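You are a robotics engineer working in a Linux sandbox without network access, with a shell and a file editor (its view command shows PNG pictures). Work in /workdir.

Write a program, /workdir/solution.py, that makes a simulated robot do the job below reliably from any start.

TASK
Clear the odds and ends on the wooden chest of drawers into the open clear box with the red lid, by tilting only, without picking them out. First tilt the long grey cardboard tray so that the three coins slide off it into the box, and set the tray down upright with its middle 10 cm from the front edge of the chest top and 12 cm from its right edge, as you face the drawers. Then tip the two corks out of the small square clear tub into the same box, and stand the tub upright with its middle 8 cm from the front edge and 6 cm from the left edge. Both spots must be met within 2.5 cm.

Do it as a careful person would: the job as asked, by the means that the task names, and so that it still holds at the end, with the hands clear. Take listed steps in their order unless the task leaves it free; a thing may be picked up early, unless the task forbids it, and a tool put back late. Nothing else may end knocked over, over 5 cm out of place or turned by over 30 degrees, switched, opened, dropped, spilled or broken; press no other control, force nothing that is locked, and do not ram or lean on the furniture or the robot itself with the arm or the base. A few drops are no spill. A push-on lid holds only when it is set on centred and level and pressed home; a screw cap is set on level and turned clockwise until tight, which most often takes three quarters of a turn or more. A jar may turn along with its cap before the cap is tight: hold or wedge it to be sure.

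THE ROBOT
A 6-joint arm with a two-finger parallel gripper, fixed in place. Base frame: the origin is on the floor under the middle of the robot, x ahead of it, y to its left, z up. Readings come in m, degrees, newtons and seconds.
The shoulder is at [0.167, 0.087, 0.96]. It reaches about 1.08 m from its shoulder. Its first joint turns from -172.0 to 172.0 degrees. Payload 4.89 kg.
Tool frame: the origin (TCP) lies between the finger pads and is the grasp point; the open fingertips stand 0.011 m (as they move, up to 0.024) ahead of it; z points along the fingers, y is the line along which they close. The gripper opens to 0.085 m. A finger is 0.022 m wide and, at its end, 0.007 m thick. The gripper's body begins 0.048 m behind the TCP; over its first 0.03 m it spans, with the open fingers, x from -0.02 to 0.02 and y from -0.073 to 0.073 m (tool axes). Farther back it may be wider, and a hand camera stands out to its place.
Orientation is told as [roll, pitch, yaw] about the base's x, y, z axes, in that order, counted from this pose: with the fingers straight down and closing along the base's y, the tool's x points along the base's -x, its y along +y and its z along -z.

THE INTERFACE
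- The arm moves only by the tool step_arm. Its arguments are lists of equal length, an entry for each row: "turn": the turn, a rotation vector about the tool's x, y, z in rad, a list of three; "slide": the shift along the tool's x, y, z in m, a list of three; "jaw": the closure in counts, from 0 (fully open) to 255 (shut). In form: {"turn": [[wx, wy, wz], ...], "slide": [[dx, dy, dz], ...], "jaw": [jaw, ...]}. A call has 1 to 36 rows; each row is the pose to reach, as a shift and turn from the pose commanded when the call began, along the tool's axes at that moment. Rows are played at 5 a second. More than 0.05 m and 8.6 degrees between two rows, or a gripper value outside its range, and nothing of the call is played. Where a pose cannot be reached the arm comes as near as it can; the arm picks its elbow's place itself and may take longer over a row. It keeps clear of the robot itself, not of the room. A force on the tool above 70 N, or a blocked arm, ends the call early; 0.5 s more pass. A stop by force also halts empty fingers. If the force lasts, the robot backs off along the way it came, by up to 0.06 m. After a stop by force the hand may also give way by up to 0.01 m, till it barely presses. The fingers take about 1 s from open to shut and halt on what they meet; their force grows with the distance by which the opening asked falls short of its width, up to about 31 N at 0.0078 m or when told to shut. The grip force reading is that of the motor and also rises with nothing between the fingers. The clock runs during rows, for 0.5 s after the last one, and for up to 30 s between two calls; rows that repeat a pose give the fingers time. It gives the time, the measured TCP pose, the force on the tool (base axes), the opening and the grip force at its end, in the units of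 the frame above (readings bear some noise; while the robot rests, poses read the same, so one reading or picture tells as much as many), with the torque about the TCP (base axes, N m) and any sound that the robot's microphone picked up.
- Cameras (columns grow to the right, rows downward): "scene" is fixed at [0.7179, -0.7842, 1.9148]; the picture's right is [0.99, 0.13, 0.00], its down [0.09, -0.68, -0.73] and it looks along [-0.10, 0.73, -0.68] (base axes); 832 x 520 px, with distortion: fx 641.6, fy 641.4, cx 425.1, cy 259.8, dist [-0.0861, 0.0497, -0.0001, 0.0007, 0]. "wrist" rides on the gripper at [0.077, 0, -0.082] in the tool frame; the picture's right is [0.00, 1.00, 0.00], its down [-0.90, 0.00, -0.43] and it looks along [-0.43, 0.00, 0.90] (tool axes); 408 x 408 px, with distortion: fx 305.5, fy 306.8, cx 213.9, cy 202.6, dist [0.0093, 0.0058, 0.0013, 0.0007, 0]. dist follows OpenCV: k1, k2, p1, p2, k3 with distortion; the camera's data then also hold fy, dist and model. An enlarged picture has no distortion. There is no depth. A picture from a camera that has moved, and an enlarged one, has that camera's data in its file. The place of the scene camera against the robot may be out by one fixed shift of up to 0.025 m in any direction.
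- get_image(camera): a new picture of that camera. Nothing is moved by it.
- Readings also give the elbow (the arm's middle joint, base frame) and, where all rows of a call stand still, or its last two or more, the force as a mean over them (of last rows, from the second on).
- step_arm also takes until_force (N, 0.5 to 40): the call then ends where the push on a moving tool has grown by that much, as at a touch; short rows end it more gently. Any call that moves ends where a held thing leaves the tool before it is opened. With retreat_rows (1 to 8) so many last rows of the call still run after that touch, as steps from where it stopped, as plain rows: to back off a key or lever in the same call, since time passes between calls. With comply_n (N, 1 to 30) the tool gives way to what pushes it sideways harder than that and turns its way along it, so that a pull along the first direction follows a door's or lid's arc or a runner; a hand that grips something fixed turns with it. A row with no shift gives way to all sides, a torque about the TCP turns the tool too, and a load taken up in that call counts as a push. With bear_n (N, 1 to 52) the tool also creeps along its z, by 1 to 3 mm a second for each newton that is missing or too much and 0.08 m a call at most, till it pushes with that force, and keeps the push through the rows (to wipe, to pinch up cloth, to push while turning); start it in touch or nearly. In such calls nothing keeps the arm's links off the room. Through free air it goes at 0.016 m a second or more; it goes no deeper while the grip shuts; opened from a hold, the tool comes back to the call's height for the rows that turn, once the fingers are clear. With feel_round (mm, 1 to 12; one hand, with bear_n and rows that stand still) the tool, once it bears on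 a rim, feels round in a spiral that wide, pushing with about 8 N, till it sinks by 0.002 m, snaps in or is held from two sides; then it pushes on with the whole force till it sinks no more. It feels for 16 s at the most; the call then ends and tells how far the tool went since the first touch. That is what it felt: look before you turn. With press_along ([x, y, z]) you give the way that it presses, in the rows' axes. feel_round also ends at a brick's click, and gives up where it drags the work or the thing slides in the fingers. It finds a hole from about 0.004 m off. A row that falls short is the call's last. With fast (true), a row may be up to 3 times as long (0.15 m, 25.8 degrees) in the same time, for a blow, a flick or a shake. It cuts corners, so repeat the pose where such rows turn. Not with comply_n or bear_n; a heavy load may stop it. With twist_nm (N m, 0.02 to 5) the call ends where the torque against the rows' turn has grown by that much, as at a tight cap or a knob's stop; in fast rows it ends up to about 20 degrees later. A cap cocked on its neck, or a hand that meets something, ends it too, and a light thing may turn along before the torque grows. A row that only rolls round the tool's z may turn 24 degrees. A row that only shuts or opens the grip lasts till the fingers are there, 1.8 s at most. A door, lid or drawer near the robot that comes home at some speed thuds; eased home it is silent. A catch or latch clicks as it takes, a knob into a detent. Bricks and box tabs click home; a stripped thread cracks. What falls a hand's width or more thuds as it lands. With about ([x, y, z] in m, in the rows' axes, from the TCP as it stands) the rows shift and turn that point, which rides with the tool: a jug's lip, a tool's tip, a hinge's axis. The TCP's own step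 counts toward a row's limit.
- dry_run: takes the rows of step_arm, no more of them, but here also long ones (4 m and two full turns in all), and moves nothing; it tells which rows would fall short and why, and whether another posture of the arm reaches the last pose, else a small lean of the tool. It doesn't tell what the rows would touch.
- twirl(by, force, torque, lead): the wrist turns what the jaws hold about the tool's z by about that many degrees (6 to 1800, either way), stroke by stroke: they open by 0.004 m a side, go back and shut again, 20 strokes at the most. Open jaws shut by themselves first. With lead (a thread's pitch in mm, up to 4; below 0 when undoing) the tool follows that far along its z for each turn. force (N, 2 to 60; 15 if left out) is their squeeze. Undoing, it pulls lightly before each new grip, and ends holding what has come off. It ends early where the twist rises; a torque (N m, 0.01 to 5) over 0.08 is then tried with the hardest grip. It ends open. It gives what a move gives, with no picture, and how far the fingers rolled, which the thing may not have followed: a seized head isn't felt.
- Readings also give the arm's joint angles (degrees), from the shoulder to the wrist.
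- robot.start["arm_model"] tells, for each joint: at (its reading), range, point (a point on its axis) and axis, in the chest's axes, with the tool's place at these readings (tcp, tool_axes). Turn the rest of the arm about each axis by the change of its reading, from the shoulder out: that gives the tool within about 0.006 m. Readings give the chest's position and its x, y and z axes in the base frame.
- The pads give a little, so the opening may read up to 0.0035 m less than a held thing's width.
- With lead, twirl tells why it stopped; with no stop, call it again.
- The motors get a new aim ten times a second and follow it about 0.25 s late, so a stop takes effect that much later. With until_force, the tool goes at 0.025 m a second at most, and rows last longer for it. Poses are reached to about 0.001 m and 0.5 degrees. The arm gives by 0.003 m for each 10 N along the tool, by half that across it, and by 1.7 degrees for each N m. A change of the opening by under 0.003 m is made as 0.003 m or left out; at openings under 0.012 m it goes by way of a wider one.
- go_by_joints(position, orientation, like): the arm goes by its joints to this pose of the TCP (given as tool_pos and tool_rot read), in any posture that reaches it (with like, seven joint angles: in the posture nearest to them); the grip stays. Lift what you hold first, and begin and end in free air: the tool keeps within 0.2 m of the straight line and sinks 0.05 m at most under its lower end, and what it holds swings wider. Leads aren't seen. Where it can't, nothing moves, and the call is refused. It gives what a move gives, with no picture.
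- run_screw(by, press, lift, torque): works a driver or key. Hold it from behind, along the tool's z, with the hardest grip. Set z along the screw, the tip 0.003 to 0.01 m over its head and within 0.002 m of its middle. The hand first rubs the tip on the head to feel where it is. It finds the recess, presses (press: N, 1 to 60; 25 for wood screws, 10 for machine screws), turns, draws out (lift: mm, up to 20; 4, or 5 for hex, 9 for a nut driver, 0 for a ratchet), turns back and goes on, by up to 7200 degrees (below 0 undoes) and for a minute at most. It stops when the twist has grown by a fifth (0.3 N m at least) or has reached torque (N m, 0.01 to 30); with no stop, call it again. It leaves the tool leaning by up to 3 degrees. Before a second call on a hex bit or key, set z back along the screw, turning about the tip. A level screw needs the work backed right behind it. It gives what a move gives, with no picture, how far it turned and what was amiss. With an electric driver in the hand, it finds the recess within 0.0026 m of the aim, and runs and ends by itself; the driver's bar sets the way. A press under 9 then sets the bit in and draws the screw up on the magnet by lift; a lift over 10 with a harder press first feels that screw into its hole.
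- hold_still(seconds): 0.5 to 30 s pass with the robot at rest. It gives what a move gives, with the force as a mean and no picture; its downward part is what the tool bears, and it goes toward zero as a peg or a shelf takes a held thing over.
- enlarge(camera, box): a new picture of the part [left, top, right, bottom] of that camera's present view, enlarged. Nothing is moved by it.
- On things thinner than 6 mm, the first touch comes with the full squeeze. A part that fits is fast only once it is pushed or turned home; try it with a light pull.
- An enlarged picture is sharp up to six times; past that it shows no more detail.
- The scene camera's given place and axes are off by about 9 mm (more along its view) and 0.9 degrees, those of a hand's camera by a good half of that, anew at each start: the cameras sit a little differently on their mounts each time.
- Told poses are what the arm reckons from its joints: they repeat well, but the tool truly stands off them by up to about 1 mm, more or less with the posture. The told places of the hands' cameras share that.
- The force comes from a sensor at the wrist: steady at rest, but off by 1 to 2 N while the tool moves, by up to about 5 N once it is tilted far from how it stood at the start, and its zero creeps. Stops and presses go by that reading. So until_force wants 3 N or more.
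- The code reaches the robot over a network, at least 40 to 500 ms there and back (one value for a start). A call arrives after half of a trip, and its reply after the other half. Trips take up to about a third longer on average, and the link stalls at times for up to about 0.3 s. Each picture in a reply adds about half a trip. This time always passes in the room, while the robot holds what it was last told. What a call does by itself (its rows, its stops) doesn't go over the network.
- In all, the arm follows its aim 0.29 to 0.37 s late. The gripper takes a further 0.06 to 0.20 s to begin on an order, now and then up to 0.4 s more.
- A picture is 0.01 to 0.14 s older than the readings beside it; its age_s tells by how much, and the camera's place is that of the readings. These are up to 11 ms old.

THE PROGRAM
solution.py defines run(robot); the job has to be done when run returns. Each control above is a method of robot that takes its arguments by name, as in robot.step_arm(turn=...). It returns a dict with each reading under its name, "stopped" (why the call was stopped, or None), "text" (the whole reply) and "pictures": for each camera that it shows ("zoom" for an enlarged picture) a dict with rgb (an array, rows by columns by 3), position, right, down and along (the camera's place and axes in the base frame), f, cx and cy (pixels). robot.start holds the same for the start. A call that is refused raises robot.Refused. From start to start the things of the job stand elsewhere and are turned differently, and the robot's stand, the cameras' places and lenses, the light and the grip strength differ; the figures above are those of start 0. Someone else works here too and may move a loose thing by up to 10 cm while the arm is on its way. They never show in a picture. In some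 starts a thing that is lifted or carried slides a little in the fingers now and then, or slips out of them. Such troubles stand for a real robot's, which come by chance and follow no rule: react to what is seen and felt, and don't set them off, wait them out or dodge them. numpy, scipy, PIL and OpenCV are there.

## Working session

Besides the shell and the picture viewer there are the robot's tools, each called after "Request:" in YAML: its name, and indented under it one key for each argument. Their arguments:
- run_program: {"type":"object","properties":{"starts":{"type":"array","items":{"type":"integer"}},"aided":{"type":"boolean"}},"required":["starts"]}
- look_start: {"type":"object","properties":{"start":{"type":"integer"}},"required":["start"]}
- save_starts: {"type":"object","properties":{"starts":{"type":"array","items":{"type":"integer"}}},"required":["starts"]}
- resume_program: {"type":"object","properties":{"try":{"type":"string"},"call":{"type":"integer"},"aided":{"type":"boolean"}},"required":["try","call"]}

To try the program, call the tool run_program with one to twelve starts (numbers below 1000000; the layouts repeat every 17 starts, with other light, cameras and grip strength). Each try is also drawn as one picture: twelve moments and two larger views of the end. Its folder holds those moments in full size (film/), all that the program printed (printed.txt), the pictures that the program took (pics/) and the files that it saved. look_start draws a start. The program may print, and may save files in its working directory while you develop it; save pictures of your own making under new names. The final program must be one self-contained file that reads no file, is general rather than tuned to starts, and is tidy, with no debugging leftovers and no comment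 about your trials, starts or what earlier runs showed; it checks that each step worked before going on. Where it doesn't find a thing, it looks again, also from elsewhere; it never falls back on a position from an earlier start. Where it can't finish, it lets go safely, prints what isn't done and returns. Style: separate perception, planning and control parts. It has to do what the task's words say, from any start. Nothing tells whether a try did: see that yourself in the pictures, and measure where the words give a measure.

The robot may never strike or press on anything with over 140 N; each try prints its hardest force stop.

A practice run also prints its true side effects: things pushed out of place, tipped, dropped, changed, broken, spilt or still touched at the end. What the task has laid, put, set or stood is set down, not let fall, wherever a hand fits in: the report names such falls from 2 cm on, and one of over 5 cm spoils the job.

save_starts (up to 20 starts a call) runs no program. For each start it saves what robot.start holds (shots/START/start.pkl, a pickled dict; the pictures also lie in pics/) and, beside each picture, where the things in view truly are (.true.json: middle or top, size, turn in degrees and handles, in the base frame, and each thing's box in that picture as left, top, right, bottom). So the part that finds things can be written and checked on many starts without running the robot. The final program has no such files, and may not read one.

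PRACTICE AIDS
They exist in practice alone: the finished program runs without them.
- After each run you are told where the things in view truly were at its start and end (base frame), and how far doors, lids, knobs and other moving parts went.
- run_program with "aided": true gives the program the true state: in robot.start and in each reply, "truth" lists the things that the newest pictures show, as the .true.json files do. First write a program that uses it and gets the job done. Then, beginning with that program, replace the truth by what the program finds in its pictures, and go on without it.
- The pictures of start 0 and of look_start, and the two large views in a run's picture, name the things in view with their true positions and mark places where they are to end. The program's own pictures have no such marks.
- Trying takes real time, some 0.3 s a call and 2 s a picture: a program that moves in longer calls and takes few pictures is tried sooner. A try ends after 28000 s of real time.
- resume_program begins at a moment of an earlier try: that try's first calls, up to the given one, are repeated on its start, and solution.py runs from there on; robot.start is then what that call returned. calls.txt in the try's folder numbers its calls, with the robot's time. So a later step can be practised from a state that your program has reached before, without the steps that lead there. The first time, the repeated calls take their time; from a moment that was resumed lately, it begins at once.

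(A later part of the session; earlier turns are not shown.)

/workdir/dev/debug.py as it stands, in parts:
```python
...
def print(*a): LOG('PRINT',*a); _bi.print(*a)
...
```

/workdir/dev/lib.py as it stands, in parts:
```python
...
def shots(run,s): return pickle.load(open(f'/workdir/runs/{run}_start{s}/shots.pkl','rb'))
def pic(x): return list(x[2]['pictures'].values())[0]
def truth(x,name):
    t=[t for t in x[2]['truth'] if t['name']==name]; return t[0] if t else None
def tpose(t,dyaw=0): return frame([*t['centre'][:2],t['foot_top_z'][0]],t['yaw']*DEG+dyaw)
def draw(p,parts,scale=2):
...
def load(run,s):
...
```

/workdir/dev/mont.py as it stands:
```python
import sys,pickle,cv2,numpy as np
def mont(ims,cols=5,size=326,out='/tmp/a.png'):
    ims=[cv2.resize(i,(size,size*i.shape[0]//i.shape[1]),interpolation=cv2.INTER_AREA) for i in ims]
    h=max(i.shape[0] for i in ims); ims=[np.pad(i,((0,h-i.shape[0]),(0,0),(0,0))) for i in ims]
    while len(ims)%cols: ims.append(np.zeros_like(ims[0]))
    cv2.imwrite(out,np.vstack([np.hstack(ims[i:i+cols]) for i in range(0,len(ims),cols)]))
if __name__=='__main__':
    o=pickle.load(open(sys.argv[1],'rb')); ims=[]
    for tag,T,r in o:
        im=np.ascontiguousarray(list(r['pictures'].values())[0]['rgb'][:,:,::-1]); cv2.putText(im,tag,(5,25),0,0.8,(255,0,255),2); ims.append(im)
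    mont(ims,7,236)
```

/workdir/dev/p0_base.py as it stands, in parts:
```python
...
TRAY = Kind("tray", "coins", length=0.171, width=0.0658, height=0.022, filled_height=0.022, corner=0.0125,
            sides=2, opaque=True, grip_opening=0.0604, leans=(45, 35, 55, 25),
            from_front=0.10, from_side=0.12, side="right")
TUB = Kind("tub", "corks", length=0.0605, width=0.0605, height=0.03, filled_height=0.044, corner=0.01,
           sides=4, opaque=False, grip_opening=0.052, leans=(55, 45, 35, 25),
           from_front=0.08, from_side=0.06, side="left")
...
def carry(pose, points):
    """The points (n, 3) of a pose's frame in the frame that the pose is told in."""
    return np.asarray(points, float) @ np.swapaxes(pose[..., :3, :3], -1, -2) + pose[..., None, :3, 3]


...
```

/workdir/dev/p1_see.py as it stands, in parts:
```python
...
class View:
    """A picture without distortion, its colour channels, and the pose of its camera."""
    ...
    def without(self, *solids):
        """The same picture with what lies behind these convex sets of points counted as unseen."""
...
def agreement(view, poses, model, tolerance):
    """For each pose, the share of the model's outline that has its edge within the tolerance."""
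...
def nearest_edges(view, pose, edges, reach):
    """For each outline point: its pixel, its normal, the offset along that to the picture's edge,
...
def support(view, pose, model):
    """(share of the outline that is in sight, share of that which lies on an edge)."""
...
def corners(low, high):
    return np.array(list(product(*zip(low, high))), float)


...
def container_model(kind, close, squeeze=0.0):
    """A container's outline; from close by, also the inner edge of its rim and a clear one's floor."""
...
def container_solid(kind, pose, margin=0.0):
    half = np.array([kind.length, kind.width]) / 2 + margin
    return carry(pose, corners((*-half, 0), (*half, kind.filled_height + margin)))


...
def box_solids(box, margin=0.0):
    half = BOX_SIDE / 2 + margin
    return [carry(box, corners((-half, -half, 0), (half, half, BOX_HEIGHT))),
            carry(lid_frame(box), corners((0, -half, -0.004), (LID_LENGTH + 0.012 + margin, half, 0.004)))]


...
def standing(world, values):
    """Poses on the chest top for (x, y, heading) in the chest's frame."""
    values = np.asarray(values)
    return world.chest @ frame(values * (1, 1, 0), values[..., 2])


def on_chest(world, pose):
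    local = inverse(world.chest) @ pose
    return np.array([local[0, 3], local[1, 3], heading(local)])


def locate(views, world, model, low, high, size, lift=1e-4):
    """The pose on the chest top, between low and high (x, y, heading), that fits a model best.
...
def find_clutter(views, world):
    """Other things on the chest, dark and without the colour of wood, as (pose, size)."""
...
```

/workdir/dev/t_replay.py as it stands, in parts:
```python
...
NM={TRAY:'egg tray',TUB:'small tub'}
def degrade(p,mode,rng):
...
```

```bash
cd /workdir/dev; cat p3_control.py debug.py
```

```text
# ======================================================================================
# Control
# ======================================================================================

FREE_SPEED, CARRY_SPEED, CLOSE_SPEED = 0.2, 0.1, 0.06
ROW_TIME, ROWS = 0.2, 24
METRES_PER_COUNT = 0.000335
ON_SPOT, NEAR_SPOT = 0.012, 0.018
ATTEMPTS = 6

# Where the hand's camera looks down from: shift to the left of the middle, and height over the chest.
LOOKOUTS = (((0.06, 0.54), (-0.05, 0.54)), ((0.18, 0.48), (-0.18, 0.48)), ((0.12, 0.38), (-0.12, 0.38)))


def tool_pose(reading):
    roll, pitch, yaw = np.array(reading["tool_rot"]) * DEG
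    return frame(reading["tool_pos"], yaw, pitch, roll) @ frame(pitch=np.pi)


class Driver:
    """Moves the arm and the fingers."""

    def __init__(self, robot):
        self.robot, self.reading, self.jaw = robot, robot.start, 0

    @property
    def pose(self):
        return tool_pose(self.reading)

    @property
    def opening(self):
        return self.reading["opening"]

    def gripping(self):
        """Whether something keeps the fingers from the opening asked."""
        return self.jaw > 0 and self.opening > FULLY_OPEN - self.jaw * METRES_PER_COUNT + 0.0008

    def play(self, poses, **options):
        """One call of rows; tells whether it was stopped."""
        rows = inverse(self.pose) @ poses
        self.reading = self.robot.step_arm(turn=Rotation.from_matrix(rows[:, :3, :3]).as_rotvec().tolist(),
                                           slide=rows[:, :3, 3].tolist(), jaw=[self.jaw] * len(rows), **options)
        return bool(self.reading["stopped"])

    def set_opening(self, opening):
        self.jaw = round((FULLY_OPEN - opening) / METRES_PER_COUNT)
        self.play(np.array([self.pose] * 3))

    def follow(self, path, speed, turn_speed=35 * DEG, **options):
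        """Goes smoothly along a path; tells whether it was stopped on the way."""
        path = np.concatenate([self.pose[None], path])
        turns = Rotation.from_matrix(path[:, :3, :3])
        steps = np.maximum(np.linalg.norm(np.diff(path[:, :3, 3], axis=0), axis=1) / speed,
                           (turns[:-1].inv() * turns[1:]).magnitude() / turn_speed)
        times = np.append(0, np.cumsum(steps + 1e-6))
        calls = int(times[-1] / (ROWS * ROW_TIME)) + 1
        count = int(times[-1] / calls / ROW_TIME) + 3
        pace = np.minimum(np.minimum(np.arange(1, count + 1), np.arange(count, 0, -1)), 3)
        for call in range(calls):
            at = np.minimum((call + np.cumsum(pace) / pace.sum()) / calls, 1) * times[-1]
            rows = frame(np.stack([np.interp(at, times, path[:, axis, 3]) for axis in range(3)], 1))
            rows[:, :3, :3] = Slerp(times, turns)(at).as_matrix()
            if self.play(rows, **options):
                return True
        return False


class Eyes:
    """Takes pictures, and keeps the calibration of the hand's camera."""

    def __init__(self, robot):
        self.robot, self.offset = robot, np.zeros(6)
        self.mount = inverse(tool_pose(robot.start)) @ View(robot.start["pictures"]["wrist"]).camera

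    def take(self, camera):
        return View(self.robot.get_image(camera=camera)["pictures"][camera])

    def tool_of(self, told):
        return told.camera @ inverse(self.mount)

    def calibrated(self, told):
        return told.moved(offset_frame(self.offset))

    def beyond_hand(self, told, opening):
        return self.calibrated(told).without(*finger_solids(self.tool_of(told), opening))


class Job:
    """The steps of the job, each checked by sight or touch."""

    def __init__(self, robot):
        self.driver, self.eyes, self.arm = Driver(robot), Eyes(robot), Arm(robot.start)
        self.world = self.hold = None
        self.grip_opening = {kind: kind.grip_opening for kind in KINDS}
        self.emptied = set()

    @property
    def planner(self):
        return Planner(self.arm, self.world)

    # ---- moving

    def move(self, path, speed, turn_speed=35 * DEG, **options):
        """Follows a path on which nothing is to be touched or lost."""
        stopped = self.driver.follow(path, speed, turn_speed, **options)
        if self.hold and not self.driver.gripping():
            kind, self.hold = self.hold.kind, None
            raise Upset(f"the {kind.name} slipped out of the fingers")
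        if stopped:
            raise Upset("the hand was stopped on its way")
        if np.linalg.norm(self.driver.pose[:3, 3] - path[-1, :3, 3]) > 0.008:
            raise Upset("the hand fell short of its aim")

    def travel(self, tool):
        path = self.planner.route(self.driver.pose, tool, self.hold)
        if path is None:
            raise Upset("no free way was found")
        self.move(path, CARRY_SPEED if self.hold else FREE_SPEED)

    def rise(self):
        """Takes the hand straight up, clear of what stands under it."""
        pose = self.driver.pose
        lacking = self.world.top + HOVER + 0.02 - pose[2, 3]
        if lacking > 0:
            self.driver.follow(self.planner.descent(pose)[::-1], CLOSE_SPEED, until_force=10)

    # ---- looking

    def look_down(self, lookouts):
        """Pictures of the chest from these lookouts, with the camera as told."""
        chest, views = self.world.chest, []
        for shift, height in lookouts:
            across = self.world.width / 2 + shift
            eye, target = carry(chest, [(0.07, across, height), (0.13, across, 0)])
            tool = self.planner.lookout(eye, target, self.eyes.mount, heading(chest))
            if tool is not None and self.planner.route(self.driver.pose, tool) is not None:
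                self.travel(tool)
                views.append(self.eyes.take("wrist"))
        return views

    def spot_box(self):
        """The box's rough pose from its lid, with the arm swung aside until a camera shows it."""
        start, pivot = self.driver.pose, frame(self.arm.base)
        for swing in np.array([0, 30, -30, 60, -60]) * DEG:
            if swing:
                self.move(between(self.driver.pose, pivot @ frame(yaw=swing) @ inverse(pivot) @ start), FREE_SPEED)
            for camera in ("scene", "wrist"):
                box = find_lid(self.eyes.take(camera))
                if box is not None and np.linalg.norm(box[:3, 3] - self.arm.base) < 1.2:
                    return box
        raise Failed("the box with the red lid was not found")

    def find_chest(self):
        """Measures the chest and calibrates the hand's camera; returns the pictures that did it."""
        box = self.spot_box()
        away = box[:2, 3] - self.arm.base[:2]
        around_box = frame(box[:3, 3], np.arctan2(away[1], away[0])) @ frame((-0.17, -0.3, 0))
        self.world, views = World(around_box, 0.6, 0.45, box), []
        for lookouts in LOOKOUTS:
            views += self.look_down(lookouts)
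            measured = measure_chest(views, [self.eyes.tool_of(view) for view in views], self.arm.base)
            if measured:
                self.world, self.eyes.offset = measured
                return views
        raise Failed("the edges of the chest top were not found")

    def take_stock(self, told, kinds):
        """Finds the box, the clutter and the containers in views from above; tells whether the box
        and these kinds were all there."""
        world, views = self.world, [self.eyes.beyond_hand(view, FULLY_OPEN) for view in told]
        box = find_box(views, world) if views else None
        if box is None:
            return False
        world.box, world.things = box, {}
        world.clutter = find_clutter(views, world)
        for kind in KINDS:
            pose = find_container(views, world, kind)
            if pose is not None:
                world.things[kind] = pose
        return all(kind in world.things for kind in kinds)

    def survey(self, kinds):
        """Looks down from one pair of lookouts after another till the box and these kinds are found."""
        if not any(self.take_stock(self.look_down(lookouts), kinds) for lookouts in LOOKOUTS):
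            raise Failed("the box or a container was not found standing on the chest")

    def check_box(self, view):
        """Follows the box if a close view shows it elsewhere; tells whether it did."""
        was, box = self.world.box, recheck_box(view, self.world)
        if box is None:
            raise Upset("the box is not where it was")
        self.world.box = box
        return box is not was

    def look_at(self, kind, near):
        """Finds a standing container from close by, and whether it is empty."""
        told = self.eyes.take("wrist")
        view = self.eyes.beyond_hand(told, self.driver.opening)
        pose = find_container([view], self.world, kind, near, lift=0.004)
        if pose is None:
            raise Upset(f"the {kind.name} is not where it was")
        self.world.things[kind] = pose
        return pose, not holds_load(view, kind, pose)

    def look_at_hold(self):
        """Follows the held container's slide in the fingers, and the box; tells whether either has
        moved, and whether the container is empty."""
        told, (kind, was) = self.eyes.take("wrist"), (self.hold.kind, self.hold.pose)
        view, tool = self.eyes.calibrated(told), self.eyes.tool_of(told)
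        pose = find_in_hand(view, tool, kind, was)
        slid = pose is not None and apart(pose, was, kind.length) > 0.008
        if slid:
            self.hold = Hold(kind, pose)
        container = tool @ self.hold.pose
        rest = self.eyes.beyond_hand(told, self.driver.opening).without(container_solid(kind, container, 0.003))
        return self.check_box(rest) or slid, not holds_load(view, kind, container)

    # ---- handling

    def pick_up(self, kind):
        for _ in range(3):
            grip = self.planner.grip(kind, pouring=kind not in self.emptied)
            if grip is None:
                raise Failed(f"no way was found to take the {kind.name}")
            hold, tool = grip
            self.travel(self.planner.descent(tool)[0])
            container, _ = self.look_at(kind, tool @ hold.pose)
            if apart(container, tool @ hold.pose, kind.length) < 0.015:
                break
        way_down = self.planner.descent(hold.tool_for(container))
        self.move(way_down, CLOSE_SPEED, until_force=6)
        if apart(self.look_at(kind, container)[0], container, kind.length) > 0.006:
            raise Upset(f"the {kind.name} is not squarely between the fingers")
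        self.driver.set_opening(self.grip_opening[kind])
        if not self.driver.gripping() or abs(self.driver.opening - kind.width) > 0.007:
            raise Upset(f"the fingers missed the {kind.name}")
        self.grip_opening[kind] = min(self.grip_opening[kind], self.driver.opening - PAD_GIVE)
        self.hold = hold
        self.move(way_down[::-1], CLOSE_SPEED)
        self.look_at_hold()

    def pour(self):
        """Tilts the held container over the box and back; tells whether it is empty then."""
        for _ in range(3):
            pour = self.planner.pour(self.hold, self.driver.pose)
            if pour is None:
                raise Upset("no way was found to tilt with this hold")
            self.travel(pour.poses[0])
            if not self.look_at_hold()[0]:
                break
        else:
            raise Upset("things did not come to rest over the box")
        self.move(pour.poses, CARRY_SPEED, 25 * DEG)
        self.move(self.planner.way_back(pour, self.hold), CARRY_SPEED)
        return self.look_at_hold()[1]

    def set_down(self, place):
        """Stands the held container at a place; returns where it is seen to stand and whether it is empty."""
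        kind = self.hold.kind
        for _ in range(3):
            tool = self.planner.set_down(self.hold, place, heading(self.driver.pose @ self.hold.pose))[1]
            if tool is None:
                raise Failed(f"there is no room to stand the {kind.name}")
            way_down = self.planner.descent(tool)
            self.travel(way_down[0])
            if not self.look_at_hold()[0]:
                break
        self.move(way_down[way_down[:, 2, 3] > tool[2, 3] + 0.02], CLOSE_SPEED)
        self.world.things[kind] = tool @ self.hold.pose
        self.let_go(raised(tool, -0.015))
        self.move(way_down[way_down[:, 2, 3] > self.driver.pose[2, 3] - 0.001][::-1], CLOSE_SPEED)
        return self.look_at(kind, self.world.things[kind])

    def let_go(self, lowest):
        """Lowers the held container until it touches, at most to this tool pose, and opens."""
        self.driver.follow(between(self.driver.pose, lowest), 0.01, until_force=4)
        self.driver.set_opening(FULLY_OPEN)
        self.hold = None

    def off_spot(self, kind):
        return np.linalg.norm((self.world.things[kind][:3, 3] - self.world.spot(kind))[:2])

    def empty_and_stand(self, kind):
        """One go at emptying a container and standing it on its spot; tells whether both are done."""
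        self.pick_up(kind)
        if kind not in self.emptied and (self.pour() or self.pour()):
            self.emptied.add(kind)
        if not self.set_down(self.world.spot(kind))[1]:
            self.emptied.discard(kind)
        return kind in self.emptied and self.off_spot(kind) < ON_SPOT

    def free_hand(self):
        """Stands what is held back where it was taken from, and leaves the hand open and clear."""
        if self.hold:
            try:
                place = self.world.things[self.hold.kind][:3, 3]
                tool = self.planner.set_down(self.hold, place, heading(self.driver.pose @ self.hold.pose))[1]
                if tool is not None:
                    self.travel(self.planner.descent(tool)[0])
                    self.move(self.planner.descent(tool)[:-3], CLOSE_SPEED, until_force=6)
            except Upset as upset:
                print(f"Note: {upset}.")
        if self.hold:
            self.let_go(raised(self.driver.pose, self.world.top - self.driver.pose[2, 3]))
        if self.driver.jaw:
            self.driver.set_opening(FULLY_OPEN)
        if self.world:
            self.rise()

    def clear(self, kind):
        for _ in range(ATTEMPTS):
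            try:
                if kind not in self.world.things:
                    self.survey([kind])
                if self.empty_and_stand(kind):
                    return
            except Upset as upset:
                print(f"Note: {upset}; looking again.")
                self.free_hand()
                self.survey([kind])
        raise Failed(f"the {kind.name} could not be emptied and stood on its spot")

    def undone(self):
        """What is left of the job, in words."""
        left = []
        for kind in KINDS:
            if kind not in self.emptied:
                left.append(f"tipping the {kind.load} out of the {kind.name}")
            if not (self.world and kind in self.world.things and self.off_spot(kind) < NEAR_SPOT):
                left.append(f"standing the {kind.name} on its spot")
        return left

    def work(self):
        self.take_stock(self.find_chest(), KINDS)
        for kind in KINDS:
            self.clear(kind)
        for _ in range(2):
            self.survey(KINDS)
            astray = [kind for kind in KINDS if self.off_spot(kind) > NEAR_SPOT]
            if not astray:
                break
            for kind in astray:
                self.clear(kind)


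def run(robot):
    job = Job(robot)
    try:
        job.work()
    except (Failed, Upset, robot.Refused) as trouble:
        print(f"Stopping: {trouble}.")
        job.free_hand()
    print("Not done: " + "; ".join(job.undone()) + "." if job.undone() else "Done.")

# ---------------- development wrapper
import pickle as _pk, builtins as _bi, time as _time
_LF=open('log.txt','w')
def LOG(*a): _bi.print(*a,file=_LF,flush=True)
_S={'shots':[],'truth':[],'clock':0,'last':{}}
_NM={'tray':'egg tray','tub':'small tub'}
def print(*a): LOG('PRINT',*a); _bi.print(*a)
def _tr(n):
    t=[t for t in _S['truth'] if t['name']==n]; return t[0] if t else None
class _Proxy:
    def __init__(s,r): s.r=r; s.start=r.start; s.Refused=r.Refused; s.rd=r.start
    def step_arm(s,**k):
        r=s.r.step_arm(**k); s.rd=r; _S['clock']=r['clock']
        LOG('  step %.1f'%r['clock'],len(k['jaw']),'jaw',k['jaw'][0],r['tool_pos'],r['tool_rot'],'op',r['opening'],r['grasp_force'],'F',r['wrist_force'],('STOP '+r['stopped'][:110]) if r['stopped'] else '',('HEARD '+str(r['heard'])) if 'heard' in r else '')
        return r
    def get_image(s,**k):
        r=s.r.get_image(**k); _S['truth']=r.get('truth',[])
        import sys; f=sys._getframe(2); tag=f.f_code.co_name+'/'+f.f_back.f_code.co_name
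        _S['shots'].append((tag,tool_pose(s.rd),r,s.rd['opening']))
        LOG('  pic',len(_S['shots'])-1,tag,[(t['name'][:4],t['centre']) for t in _S['truth'] if t['name'] in('coin','cork')] and '')
        for t in _S['truth']:
            if t['name'] in('leftovers box','battery charger'):
                if t['name'] in _S['last'] and np.linalg.norm(np.subtract(_S['last'][t['name']],t['centre']))>0.002: LOG('MOVED',t)
                _S['last'][t['name']]=t['centre']
        return r
def _err(kind,p):
    t=_tr(_NM[kind.name])
    if p is None: return 'NONE'
    return '%s h%.1f t%.1f'%(np.round(p[:3,3]*1e3).astype(int),heading(p)/DEG,np.arccos(min(p[2,2],1))/DEG)+('' if t is None else ' err %s truetilt %s'%(np.round((carry(p,[(0,0,kind.height/2)])[0]-t['centre'])*1e3,1),t['tilt']))
_fc,_fh,_hl,_rb,_mc=find_container,find_in_hand,holds_load,recheck_box,measure_chest
def find_container(views,world,kind,near=None,lift=1e-4):
    p=_fc(views,world,kind,near,lift); LOG('CONT',kind.name,_err(kind,p)); return p
def find_in_hand(view,tool,kind,was):
    p=_fh(view,tool,kind,was)
    d=None if p is None else p@inverse(was)
    LOG('HAND',kind.name,_err(kind,None if p is None else tool@p),'' if p is None else 'slide %s turn %.1f apart %.1f'%(np.round((tool[:3,:3]@d[:3,3])*1e3,1),Rotation.from_matrix(d[:3,:3]).as_rotvec()[1]/DEG,apart(p,was,kind.length)*1e3)); return p
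def holds_load(view,kind,pose):
    r=_hl(view,kind,pose); LOG('LOAD',kind.name,r); return r
def recheck_box(view,world):
    b=_rb(view,world)
    if b is not world.box: LOG('BOX',None if b is None else (np.round(b[:3,3]*1e3),heading(b)/DEG),_tr('leftovers box'))
    return b
def measure_chest(*a):
    r=_mc(*a); LOG('CHEST',r and (np.round(r[0].chest[:3,3]*1e3),round(heading(r[0].chest)/DEG,1),round(r[0].width*1e3),round(r[0].depth*1e3),np.round(r[0].box[:3,3]*1e3))); _S['meas']=r and (r[0].chest,r[0].width,r[0].depth,r[0].box,r[1]); return r
_run=run
def run(robot):
    try: _run(_Proxy(robot))
    finally: _pk.dump((_S['shots'],_S.get('meas'),{k:v for k,v in robot.start.items()}),open('shots.pkl','wb'))
```

```bash
cd /workdir/dev; cat lib.py t_replay.py summ.py show.py t_plan2.py; ls ../runs; ls ..; df -h /workdir | tail -1
```

```text
import pickle,time,json,glob,sys
exec(open('/workdir/dev/p0_base.py').read()+open('/workdir/dev/p1_see.py').read()+open('/workdir/dev/p2_plan.py').read())
from mont import mont
def shots(run,s): return pickle.load(open(f'/workdir/runs/{run}_start{s}/shots.pkl','rb'))
def pic(x): return list(x[2]['pictures'].values())[0]
def truth(x,name):
    t=[t for t in x[2]['truth'] if t['name']==name]; return t[0] if t else None
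def tpose(t,dyaw=0): return frame([*t['centre'][:2],t['foot_top_z'][0]],t['yaw']*DEG+dyaw)
def draw(p,parts,scale=2):
    im=p['rgb']
    if 'dist' in p: im=cv2.undistort(im,np.array([[p['f'],0,p['cx']],[0,p['fy'],p['cy']],[0,0,1]]),np.array(p['dist']))
    im=np.ascontiguousarray(cv2.resize(im,None,fx=scale,fy=scale,interpolation=cv2.INTER_CUBIC)[:,:,::-1])
    for view,pose,model in parts:
        if pose is None: continue
        for e in model:
            px,n,off,st=nearest_edges(view,pose,e,2.5); sh=e.place(view,pose)[2]
            for q,o,s,v in zip(px,off,st,sh):
                if v: cv2.circle(im,tuple(np.clip(((q+.5)*scale-.5)*16,-1e5,1e5).astype(int)),24,(255,0,0) if np.isnan(s) else (0,255,0) if s>.45 and abs(o)<1.6 else (255,0,255),-1,cv2.LINE_AA,4)
    return im
BASE=np.array([0.06,0,0.96])
def mount_of(s):
    st=pickle.load(open(f'/workdir/shots/{s}/start.pkl','rb'))
    roll,pitch,yaw=np.array(st['tool_rot'])*DEG
    return inverse(frame(st['tool_pos'],yaw,pitch,roll)@frame(pitch=np.pi))@View(st['pictures']['wrist']).camera
def load(run,s):
    sh,meas,st=pickle.load(open(f'/workdir/runs/{run}_start{s}/shots.pkl','rb'))
    roll,pitch,yaw=np.array(st['tool_rot'])*DEG
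    M=inverse(frame(st['tool_pos'],yaw,pitch,roll)@frame(pitch=np.pi))@View(st['pictures']['wrist']).camera
    w=World(meas[0],meas[1],meas[2],meas[3])
    def view(i,hand=True):
        x=sh[i]; v=View(pic(x)); T=v.camera@inverse(M); v=v.moved(offset_frame(meas[4]))
        return (v.without(*finger_solids(T,x[3])) if hand else v),T
    return sh,w,view
# replays perception on logged (aided) runs with degraded pictures
from lib import *
import lib, multiprocessing as mp
np.set_printoptions(precision=1,suppress=True,linewidth=220)
NM={TRAY:'egg tray',TUB:'small tub'}
def degrade(p,mode,rng):
    im=p['rgb'].astype(np.float32)
    if mode=='blur': im=cv2.GaussianBlur(im,(0,0),1.1)
    if mode=='dark': im=im*0.55+rng.normal(0,2.5,im.shape)
    if mode=='bright': im=im*1.35
    if mode=='warm': im=im*(1.1,1,0.82)
    if mode=='cold': im=im*(0.88,1,1.2)
    if mode=='pale': im=im*0.7+im.mean(2,keepdims=True)*0.3
    if mode=='noise': im=im+rng.normal(0,5,im.shape)
    return {**p,'rgb':np.clip(im,0,255).astype(np.uint8)}
def one(a):
    run,s,mode=a; rng=np.random.default_rng(0); out=[]; worst={}
    def W(k,v,f=max): worst[k]=f(worst.get(k,v),v)
    sh,meas,st=pickle.load(open(f'/workdir/runs/{run}_start{s}/shots.pkl','rb'))
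    roll,pitch,yaw=np.array(st['tool_rot'])*DEG
    M=inverse(frame(st['tool_pos'],yaw,pitch,roll)@frame(pitch=np.pi))@View(st['pictures']['wrist']).camera
    V=[View(degrade(pic(x),mode,rng)) for x in sh]; T=[v.camera@inverse(M) for v in V]
    tb=tpose(truth(sh[1],'leftovers box'),np.pi/2)
    b=find_lid(V[0])
    if b is None or apart(b,tb,.15)>.07: out.append('scenelid')
    r=measure_chest(V[1:3],T[1:3],Arm(st).base)
    if r is None: return f'{run} {s} {mode} CHEST NONE'
    w,off=r; W('chest',max(np.linalg.norm((w.spot(k)-tb[:3,3]-d)) for k,d in((TRAY,(-.07,-.18,0)),(TUB,(-.09,.24,0))))*1e3)
    cal=lambda i:V[i].moved(offset_frame(off)); bey=lambda i:cal(i).without(*finger_solids(T[i],sh[i][3]))
    def stock(i):
        vs=[bey(i),bey(i+1)]; b=find_box(vs,w)
        if b is None or apart(b,tb,.15)>.008: out.append(f'{i} box'); return
        w.things={}; w.clutter=find_clutter(vs,w)
        if len(w.clutter)!=1: out.append(f'{i} clutter{len(w.clutter)}')
        for k in NM:
            p=find_container(vs,w,k); t=tpose(truth(sh[i],NM[k]) or truth(sh[i+1],NM[k]))
            if p is None: out.append(f'{i} {k.name} none'); p=t
            else: W('far',np.linalg.norm((p-t)[:2,3])*1e3); W('farsup',max(support(v,p,container_model(k,False))[1] for v in vs)*100,min)
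            w.things[k]=p
    stock(1); kind=TRAY; full=True; last=''
    for i in range(3,len(sh)):
        tag=sh[i][0]
        if tag.startswith('look_down'):
            if last!='first': stock(i); last='first'
            else: last=''
            continue
        t=truth(sh[i],NM[kind]); c=np.array(t['centre'])
        n=sum(np.linalg.norm(np.subtract(q['centre'],c))<.06 and q['centre'][2]>c[2]-.012 for q in sh[i][2]['truth'] if q['name']==kind.load[:-1])
        if tag.startswith('look_at/'):
            near=min((tpose(t,k*2*np.pi/kind.sides) for k in range(kind.sides)),key=lambda q:-q[:3,0]@T[i][:3,0]); was=inverse(T[i])@near
            p=find_container([bey(i)],w,kind,shifted(near,(.004,-.003,0)),.004)
            if p is None: out.append(f'{i} near none'); p=near
            W('near',apart(p,near,kind.length)*1e3); W('nearsup',support(bey(i),p,container_model(kind,True))[1]*100,min); w.things[kind]=p
            if holds_load(bey(i),kind,p)!=(n>0): out.append(f'{i} load{n}')
            if 'set_down' in tag: kind=TUB
        else:
            h=find_in_hand(cal(i),T[i],kind,was)
            if h is None: out.append(f'{i} hand none'); continue
            was=h; p=T[i]@h; W('hand',np.linalg.norm(carry(p,[(0,0,kind.height/2)])[0]-c)*1e3); W('tilt',abs(np.arccos(min(1,p[2,2]))/DEG-t['tilt']))
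            if holds_load(cal(i),kind,p)!=(n>0): out.append(f'{i} load{n}')
            b=recheck_box(bey(i).without(container_solid(kind,p,.003)),w)
            if b is not w.box: out.append(f'{i} rebox'+('None' if b is None else ''))
    return f'{run} {s} {mode} '+' '.join(f'{k} {v:.0f}' for k,v in worst.items())+(' !! '+', '.join(out) if out else '')
if __name__=='__main__':
    jobs=[(sys.argv[1],s,m) for m in sys.argv[3].split(',') for s in sys.argv[2].split(',')]
    with mp.Pool(2) as pool:
        for r in pool.imap(one,jobs): print(r,flush=True)
import sys,glob,re
for d in sorted(glob.glob(f'/workdir/runs/{sys.argv[1]}_start*'),key=lambda p:int(p.split('start')[-1])):
    L=open(d+'/log.txt').read().split('\n'); ev=[]; pic=''; gf=[]
    for i,l in enumerate(L):
        if l.startswith('  pic'): pic=l.split()[1]+':'+l.split()[2].split('/')[-1]
        m=re.search(r'HAND (\w+) .*truetilt (\d+) slide (\[.*\]) turn (\S+) apart (\S+)',l) or re.search(r'HAND (\w+) .* t(\S+) slide (\[.*\]) turn (\S+) apart (\S+)',l)
        if m and float(m[5])>8: ev.append(f'{pic} {m[1]} slid {m[3]} {m[4]}deg (true tilt {m[2]})')
        if 'NONE' in l or l.startswith(('BOX','MOVED','PRINT')) and 'Done.' not in l: ev.append(pic+' '+l[:90])
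        if 'HEARD' in l and 'thud' not in l: ev.append(l[l.index('HEARD'):])
        if 'STOP' in l and 'by as much as' not in l: ev.append(l.split()[1]+' '+l[l.index('STOP'):][:70])
        m=re.search(r'jaw (7\d) .* op (\S+) (\S+)',l)
        if m: gf.append((float(m[3]),float(m[2])))
    print(d.split('start')[-1],'grip',max(gf) if gf else None,' | '.join(re.sub(r' +',' ',e) for e in ev))
# usage: show.py RUN START idx idx ...   (or 'all')
from lib import *
sh,meas,st=pickle.load(open(f'/workdir/runs/{sys.argv[1]}_start{sys.argv[2]}/shots.pkl','rb'))
idx=range(len(sh)) if sys.argv[3]=='all' else map(int,sys.argv[3:])
ims=[]
for i in idx:
    im=np.ascontiguousarray(pic(sh[i])['rgb'][:,:,::-1]); cv2.putText(im,f'{i} {sh[i][0][-16:]}',(5,25),0,0.8,(255,0,255),2); ims.append(im)
n=len(ims); mont(ims,min(n,4) if n<=8 else 7,380 if n<=8 else 230)
from lib import *
np.set_printoptions(precision=0,suppress=True,linewidth=220)
for s,c in((0,(.68,-.09)),(1,(.63,-.09)),(2,(.63,-.14))):
    st=pickle.load(open(f'/workdir/shots/{s}/start.pkl','rb')); arm=Arm(st); ch=frame((*c,.885))
    w=World(ch,.6,.425,ch@frame((.17,.3,0)),{TRAY:ch@frame((.25,.1,0),np.pi/2),TUB:ch@frame((.08,.47,0))},[(ch@frame((.26,.44,0)),(.11,.087,.035))])
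    pl=Planner(arm,w)
    for kind in(TRAY,TUB):
        t0=time.time(); g=[pl.grip(kind,True)]; t1=time.time()
        hold,tool=g[0]; down=pl.descent(tool); pour=pl.pour(hold,tool)
        C=pour.poses@hold.pose; lip=carry(C,[(kind.length/2,0,kind.height)])[:,0]
        r=pl.route(down[0],pour.poses[0],hold); t2=time.time()
        _,t3=pl.set_down(hold,w.spot(kind),heading(C[0])); r2=pl.route(pour.poses[0],pl.descent(t3)[0],hold)
        print(s,kind.name,len(g),'lean',round(np.arccos(-tool[2,2])/DEG),'head',round(heading(tool@hold.pose)/DEG),round(heading(C[0])/DEG),round(heading(C[9])/DEG),'set',round(heading(t3@hold.pose)/DEG),'t %.1f %.1f %.1f'%(t1-t0,t2-t1,time.time()-t2))
        print('   lip',(lip[::2,2]-.965)*1e3,'spare',arm.solve(pour.poses)[0][::2]*1e3)
        for q in(r,r2): print('   route',None if q is None else ' '.join(str(p) for p in carry(inverse(ch),q[:,:3,3])[np.linspace(0,len(q)-1,6).astype(int)]*1e3))
        w.things[kind]=t3@hold.pose
002_start0
003_start4
004_start0
005_start1
006_start0
006_start1
006_start2
007_start0
007_start1
007_start2
007_start3
008_start3
008_start4
008_start5
009_start10
009_start3
009_start4
009_start5
009_start6
009_start7
009_start8
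009_start9
010_start0
010_start1
010_start2
011_start11
011_start12
011_start13
011_start14
011_start15
011_start16
011_start3
011_start4
011_start6
011_start9
__pycache__
dev
pics
runs
shots
solution.py
start0
/dev/vda        252G  2.1G   80G   3% /
```

View /workdir/start0/pics/000_scene.png

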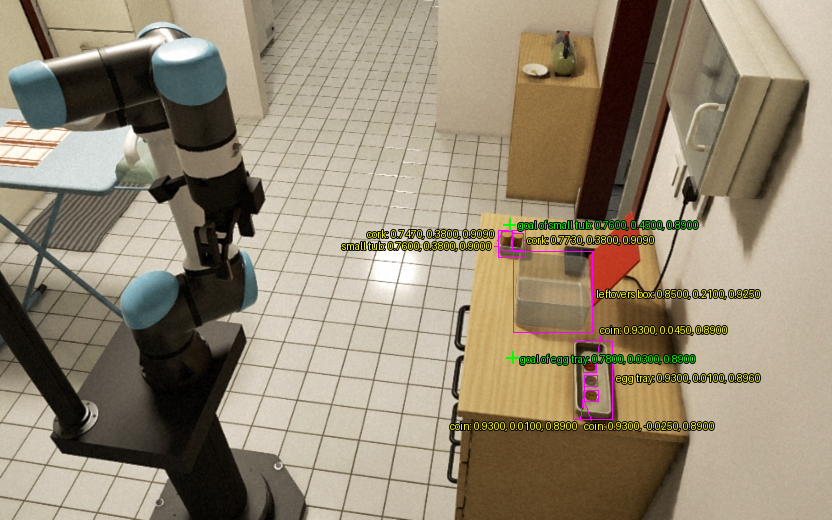

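```bash
cd /workdir/dev; OMP_NUM_THREADS=1 python show.py 011 13 all; cat ../runs/011_start13/log.txt | grep -v step | cut -c1-170
```

```text
  pic 0 spot_box/find_chest 
  pic 1 look_down/find_chest 
  pic 2 look_down/find_chest 
CHEST (array([ 628., -140.,  882.]), np.float64(0.0), 599, 426, array([800., 160., 882.]))
CONT tray [881 -40 882] h90.0 t0.0 err [ 1.  -0.4 -3.3] truetilt 0
CONT tub [709 333 882] h92.1 t0.0 err [-1.1  2.8 -3.3] truetilt 0
  pic 3 look_at/pick_up 
CONT tray [879 -40 881] h90.0 t0.0 err [-1.4  0.5 -3.5] truetilt 0
LOAD tray True
  pic 4 look_at/pick_up 
CONT tray [879 -40 884] h90.0 t0.0 err [-1.2 -0.2 -1. ] truetilt 0
LOAD tray True
  pic 5 look_at_hold/pick_up 
HAND tray [878 -40 953] h90.2 t0.7 err [-1.4 -0.9 -0.7] truetilt 0 slide [-0.  -0.6  3.3] turn 0.5 apart 4.3
LOAD tray True
  pic 6 look_at_hold/pour 
HAND tray [800  54 996] h91.0 t1.7 err [-0.7 -0.6 -2.2] truetilt 0 slide [ 0.3 -1.1  1.6] turn 1.9 apart 4.8
LOAD tray True
  pic 7 look_at_hold/pour 
HAND tray [ 800   54 1016] h90.5 t0.1 err [-1.3  0.3 -1.6] truetilt 0 slide [-0.3  0.2  2.3] turn 0.2 apart 2.9
LOAD tray False
  pic 8 look_at_hold/set_down 
HAND tray [728 -20 953] h90.4 t0.3 err [-1.4 -0.5 -1.6] truetilt 0 slide [ 0.1 -0.2  2.7] turn 0.4 apart 3.4
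LOAD tray False
  pic 9 look_at/set_down 
CONT tray [728 -21 885] h90.2 t0.0 err [-0.3 -1.4  0.1] truetilt 0
LOAD tray False
  pic 10 look_at/pick_up 
CONT tub [708 331 885] h0.5 t0.0 err [-2.1  0.7 -0.5] truetilt 0
LOAD tub True
  pic 11 look_at/pick_up 
CONT tub [708 331 884] h0.4 t0.0 err [-2.1  0.8 -0.6] truetilt 0
LOAD tub True
  pic 12 look_at_hold/pick_up 
HAND tub [710 332 953] h0.7 t0.1 err [-2.2  1.  -1.6] truetilt 1 slide [ 2.  0. -0.] turn 0.2 apart 2.2
LOAD tub True
  pic 13 look_at_hold/pour 
HAND tub [756 184 997] h-29.2 t1.3 err [-2.2  2.  -1.4] truetilt 0 slide [ 1.6 -1.   0.1] turn -1.3 apart 2.1
LOAD tub True
  pic 14 look_at_hold/pour 
HAND tub [ 756  185 1016] h-29.3 t1.2 err [-1.5  1.9 -1.3] truetilt 0 slide [ 1.8 -1.  -0.2] turn -1.3 apart 2.2
LOAD tub False
  pic 15 look_at_hold/set_down 
HAND tub [709 401 951] h0.4 t0.5 err [-1.7  0.7 -0.8] truetilt 0 slide [ 2.1 -0.   0.1] turn 0.4 apart 2.5
LOAD tub False
  pic 16 look_at/set_down 
CONT tub [709 399 884] h-0.5 t0.0 err [-1.8  1.4 -0.9] truetilt 0
LOAD tub False
  pic 17 look_down/<genexpr> 
  pic 18 look_down/<genexpr> 
CONT tray NONE
CONT tub [710 402 882] h-0.4 t0.0 err [-1.4  4.  -3.3] truetilt 0
  pic 19 look_down/<genexpr> 
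  pic 20 look_down/<genexpr> 
CONT tray NONE
CONT tub [710 400 882] h-0.4 t0.0 err [-1.4  1.5 -3.3] truetilt 0
  pic 21 look_down/<genexpr> 
  pic 22 look_down/<genexpr> 
PRINT Stopping: the box or a container was not found standing on the chest.
PRINT Not done: standing the tray on its spot.
```

View /tmp/a.png

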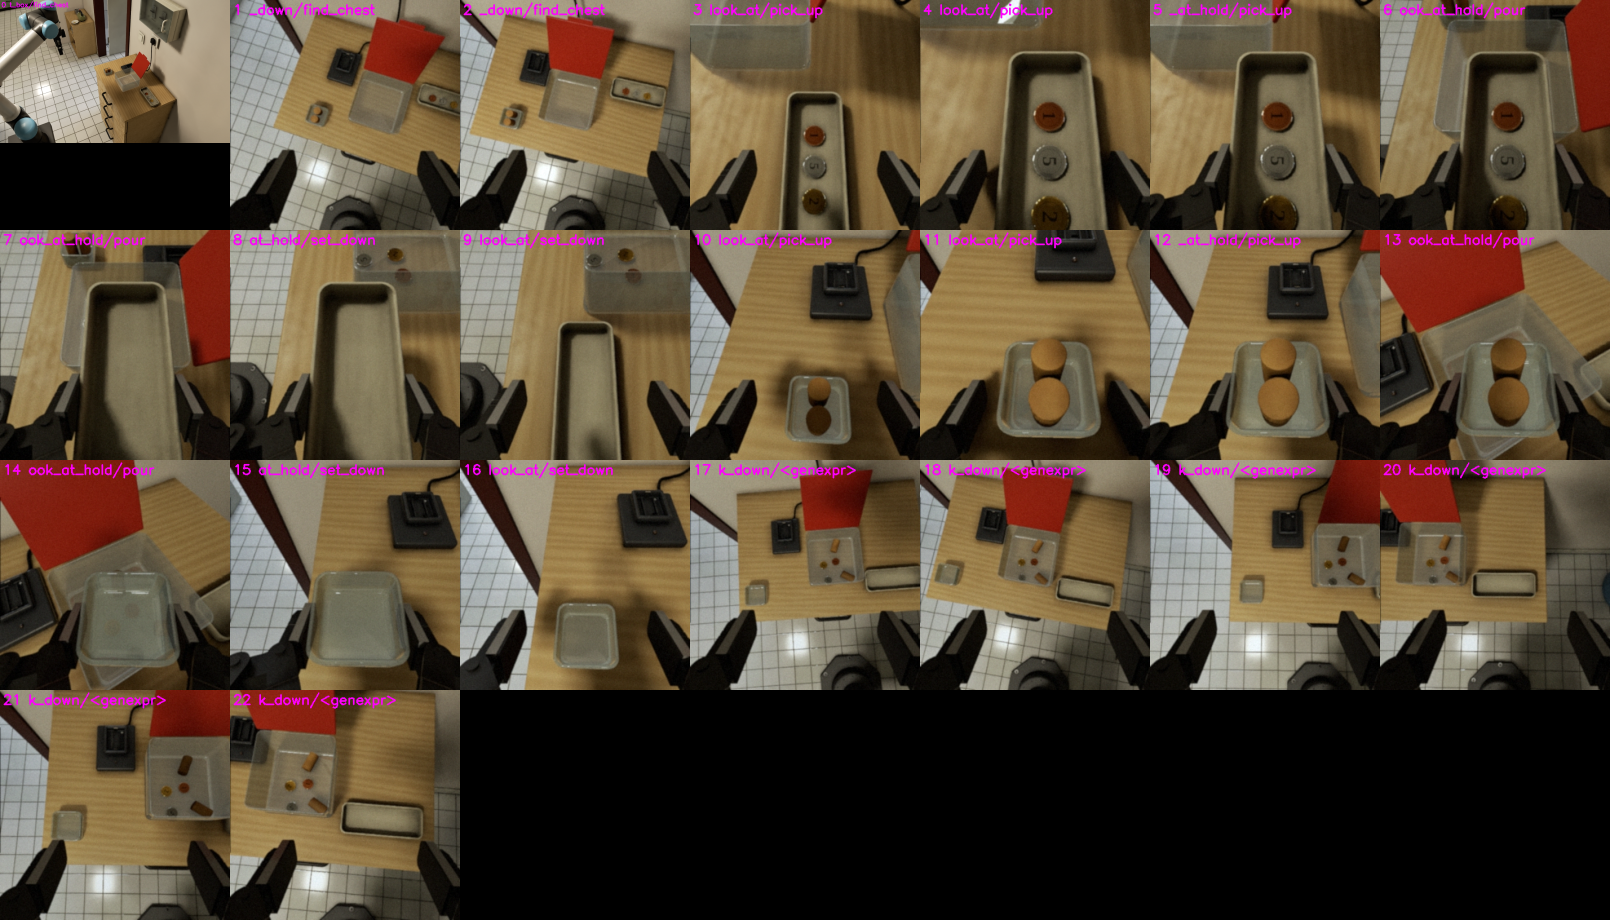

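```bash
cd /workdir/dev; cat > t_a.py <<'E'
from lib import *
np.set_printoptions(precision=3,suppress=True,linewidth=220)
sh,w,view=load('011',13)
ims=[]
for i in(17,19):
    vs=[view(i)[0],view(i+1)[0]]
    w.things={}; w.clutter=find_clutter(vs,w); print([(c[0][:2,3],c[1]) for c in w.clutter])
    t=tpose(truth(sh[i+1],'egg tray'))
    hiding = box_solids(w.box, 0.002)+[carry(pose, corners((-x / 2, -y / 2, 0), (x / 2, y / 2, z))) for pose, (x, y, z) in w.clutter]
    vv=[v.without(*hiding) for v in vs]; model=container_model(TRAY,False)
    p=locate(vv,w,model,(0.01, 0.01, 0), (w.depth, w.width, np.pi),TRAY.length)
    print(on_chest(w,p),on_chest(w,t),[support(v,p,model) for v in vv],[support(v,t,model) for v in vv])
    t=standing(w,on_chest(w,t))
    for tol in(.009,.0045,.002): print(tol,[agreement(v,np.array([p,t]),model,tol) for v in vv])
    ims.append(draw(pic(sh[i+1]),[(vv[1],p,model),(vv[1],t,model)]))
    y=vv[1].channels['yellow']; ims.append(cv2.cvtColor(cv2.resize(np.clip(y*250,0,255).astype(np.uint8),None,fx=2,fy=2),8))
mont(ims,2,700)
E
OMP_NUM_THREADS=1 python t_a.py
```

```text
[(array([0.887, 0.301]), (np.float64(0.10863313293457032), np.float64(0.08729019927978515), 0.035))]
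[0.101 0.119 1.571] [ 0.1    0.12  -1.571] [(np.float64(0.7407407407407407), np.float64(0.575)), (np.float64(0.9629629629629629), np.float64(0.5384615384615384))] [(np.float64(0.7407407407407407), np.float64(0.825)), (np.float64(0.9629629629629629), np.float64(0.75))]
0.009 [array([0.716, 0.716]), array([0.721, 0.735])]
0.0045 [array([0.733, 0.734]), array([0.961, 0.963])]
0.002 [array([0.695, 0.724]), array([0.826, 0.952])]
[(array([0.887, 0.301]), (np.float64(0.111), np.float64(0.084), 0.035))]
[0.101 0.12  1.576] [ 0.1    0.12  -1.571] [(np.float64(0.07407407407407407), np.float64(0.25)), (np.float64(1.0), np.float64(0.5555555555555556))] [(np.float64(0.07407407407407407), np.float64(0.5)), (np.float64(1.0), np.float64(0.6111111111111112))]
0.009 [array([0.062, 0.062]), array([0.791, 0.786])]
0.0045 [array([0.018, 0.018]), array([0.944, 0.944])]
0.002 [array([0.005, 0.005]), array([0.921, 0.967])]
```

View /tmp/a.png

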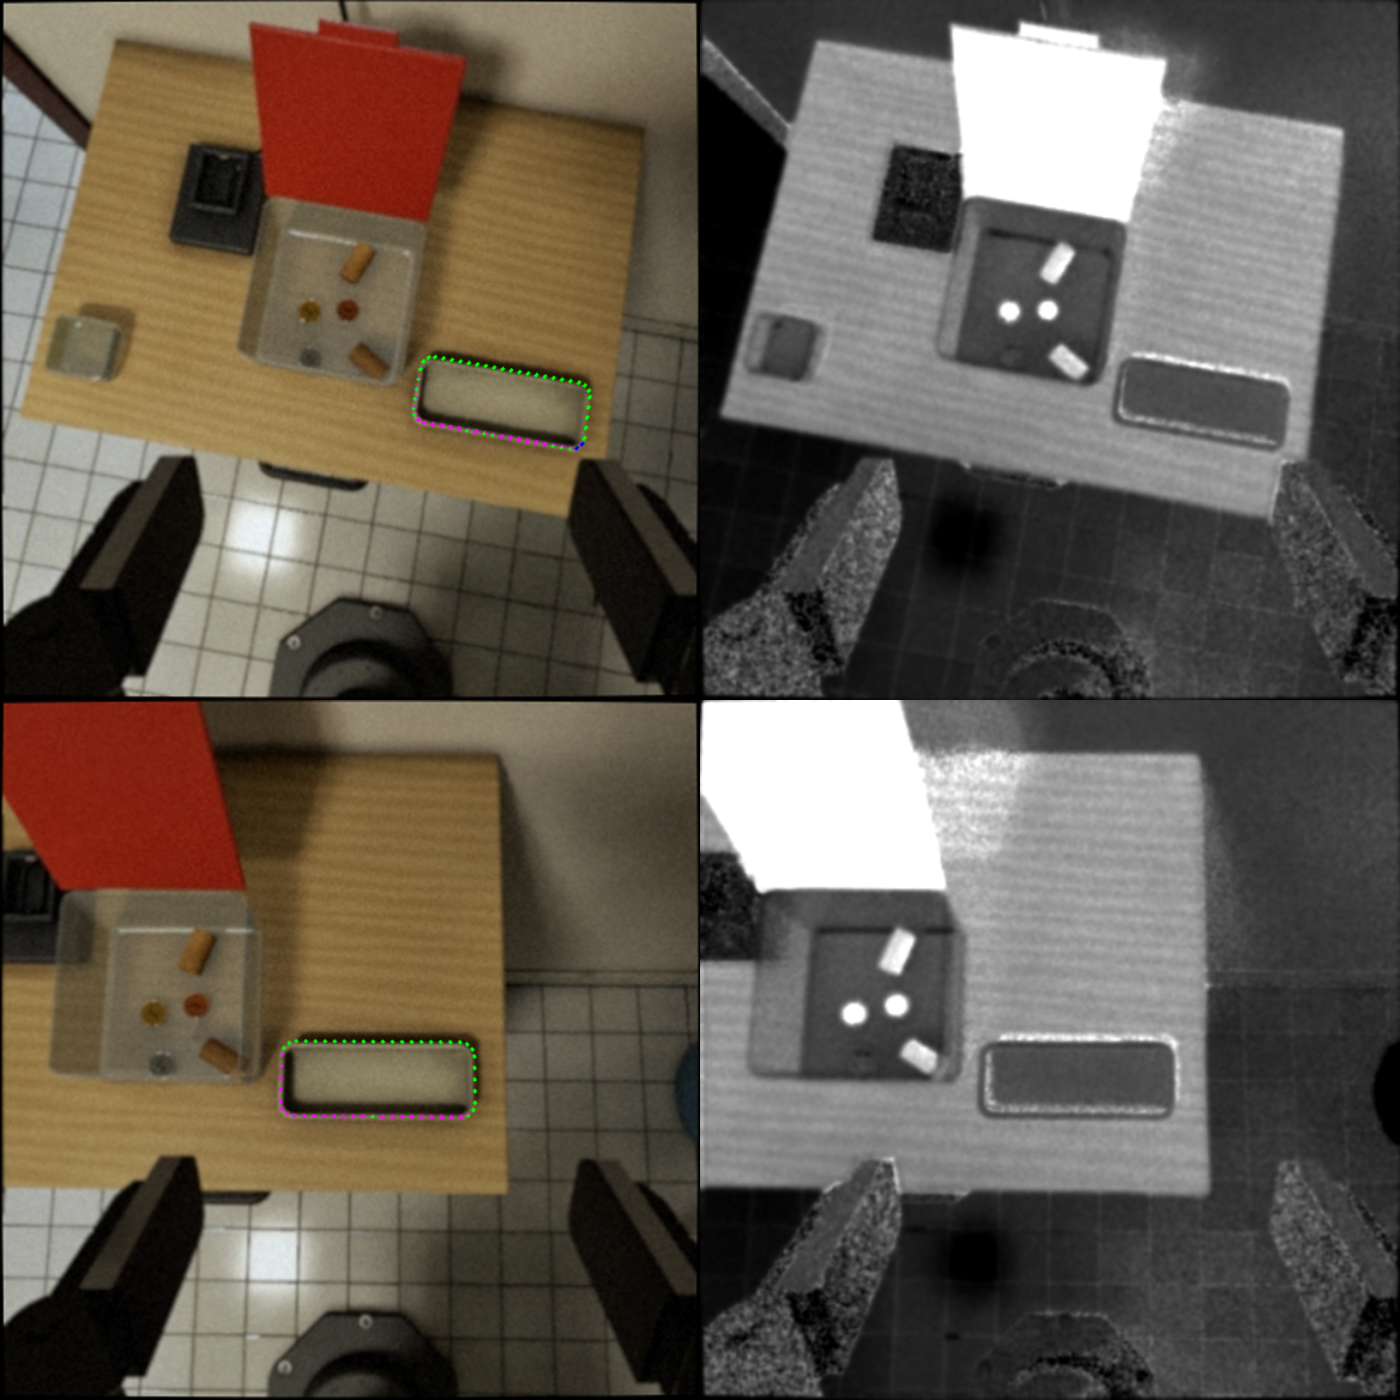

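```bash
cd /workdir/dev; sed -n 190,206p p1_see.py; cat > t_b.py <<'E'
from lib import *
from t_replay import degrade,NM
import multiprocessing as mp
np.set_printoptions(precision=2,suppress=True,linewidth=220)
def sup(view,pose,model,reach,tol):
    o,s=(np.concatenate(c) for c in list(zip(*(nearest_edges(view,pose,e,reach) for e in model)))[2:])
    i=np.isfinite(s); return np.sum((s>.45)&(abs(o)<tol))/max(i.sum(),1)
def one(a):
    run,s,mode=a; rng=np.random.default_rng(0)
    sh,meas,st=pickle.load(open(f'/workdir/runs/{run}_start{s}/shots.pkl','rb'))
    sh,w,view0=load(run,s)
    def view(i):
        v,T=view0(i); d=View(degrade(pic(sh[i]),mode,rng)); d.camera=v.camera; d.seen=v.seen; return d
    idx=[i for i,x in enumerate(sh) if x[0].startswith('look_down')][:4:2]; rows=[]
    for i in idx:
        vs=[view(i),view(i+1)]; w.things={}; w.clutter=find_clutter(vs,w)
        hid=box_solids(w.box,0.002)+[carry(pose, corners((-x / 2, -y / 2, 0), (x / 2, y / 2, z))) for pose, (x, y, z) in w.clutter]
        for k in NM:
            t=tpose(truth(sh[i],NM[k]) or truth(sh[i+1],NM[k])); model=container_model(k,False)
            for false in(0,1):
                vv=[v.without(*hid,*([container_solid(k,t,.008)] if false else [])) for v in vs]
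                p=locate(vv,w,model,(0.01, 0.01, 0), (w.depth, w.width, 2*np.pi/k.sides),k.length)
                r=[(support(v,p,model)[1],sup(v,p,model,3.5,2.5),agreement(v,p[None],model,.004)[0]/support(v,p,model)[0],agreement(v,p[None],model,.004)[0]) for v in vv if support(v,p,model)[0]>.45]
                rows.append((k is TUB,false,*np.max(r+[(0,0,0,0)],0),np.linalg.norm((p-t)[:2,3])))
            hid.append(container_solid(k,t,.002))
    return rows
if __name__=='__main__':
  with mp.Pool(2) as pool:
    for m in 'none','blur','dark','pale':
        R=np.concatenate(pool.map(one,[('011',s,m) for s in(3,4,6,9,11,12,13,14,15,16)]))
        for k in(0,1):
            a=R[(R[:,0]==k)&(R[:,1]==0)]; b=R[(R[:,0]==k)&(R[:,1]==1)]
            print(m,k,'true min',a[:,2:6].min(0),'err',a[:,6].max().round(4),'false max',b[:,2:6].max(0))
E
OMP_NUM_THREADS=1 python t_b.py
```

```text
    return start + change * spread


def support(view, pose, model):
    """(share of the outline that is in sight, share of that which lies on an edge)."""
    offsets, strengths = (np.concatenate(column) for column in
                          list(zip(*(nearest_edges(view, pose, edges, 2.5) for edges in model)))[2:])
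    in_sight = np.isfinite(strengths)
    total = sum(edges.place(view, pose)[2].sum() for edges in model)
    return in_sight.sum() / total, np.sum((strengths > 0.45) & (abs(offsets) < 1.6)) / max(in_sight.sum(), 1)


def corners(low, high):
    return np.array(list(product(*zip(low, high))), float)


def offset_frame(values):
none 0 true min [0.57 0.9  0.97 0.81] err 0.0035 false max [0.61 0.7  0.59 0.36]
none 1 true min [0.82 0.82 0.51 0.51] err 0.0042 false max [0.43 0.55 0.5  0.39]
blur 0 true min [0.56 0.65 0.96 0.8 ] err 0.0036 false max [0.58 0.58 0.6  0.35]
blur 1 true min [0.64 0.61 0.44 0.44] err 0.0059 false max [0.43 0.52 0.52 0.4 ]
dark 0 true min [0.65 0.98 0.94 0.81] err 0.0036 false max [0.65 0.77 0.51 0.37]
dark 1 true min [0.79 0.89 0.52 0.51] err 0.0048 false max [0.43 0.48 0.45 0.39]
pale 0 true min [0.57 0.95 0.88 0.78] err 0.0035 false max [0.58 0.63 0.39 0.34]
pale 1 true min [0.57 0.57 0.39 0.39] err 0.0034 false max [0.4  0.53 0.53 0.38]
```

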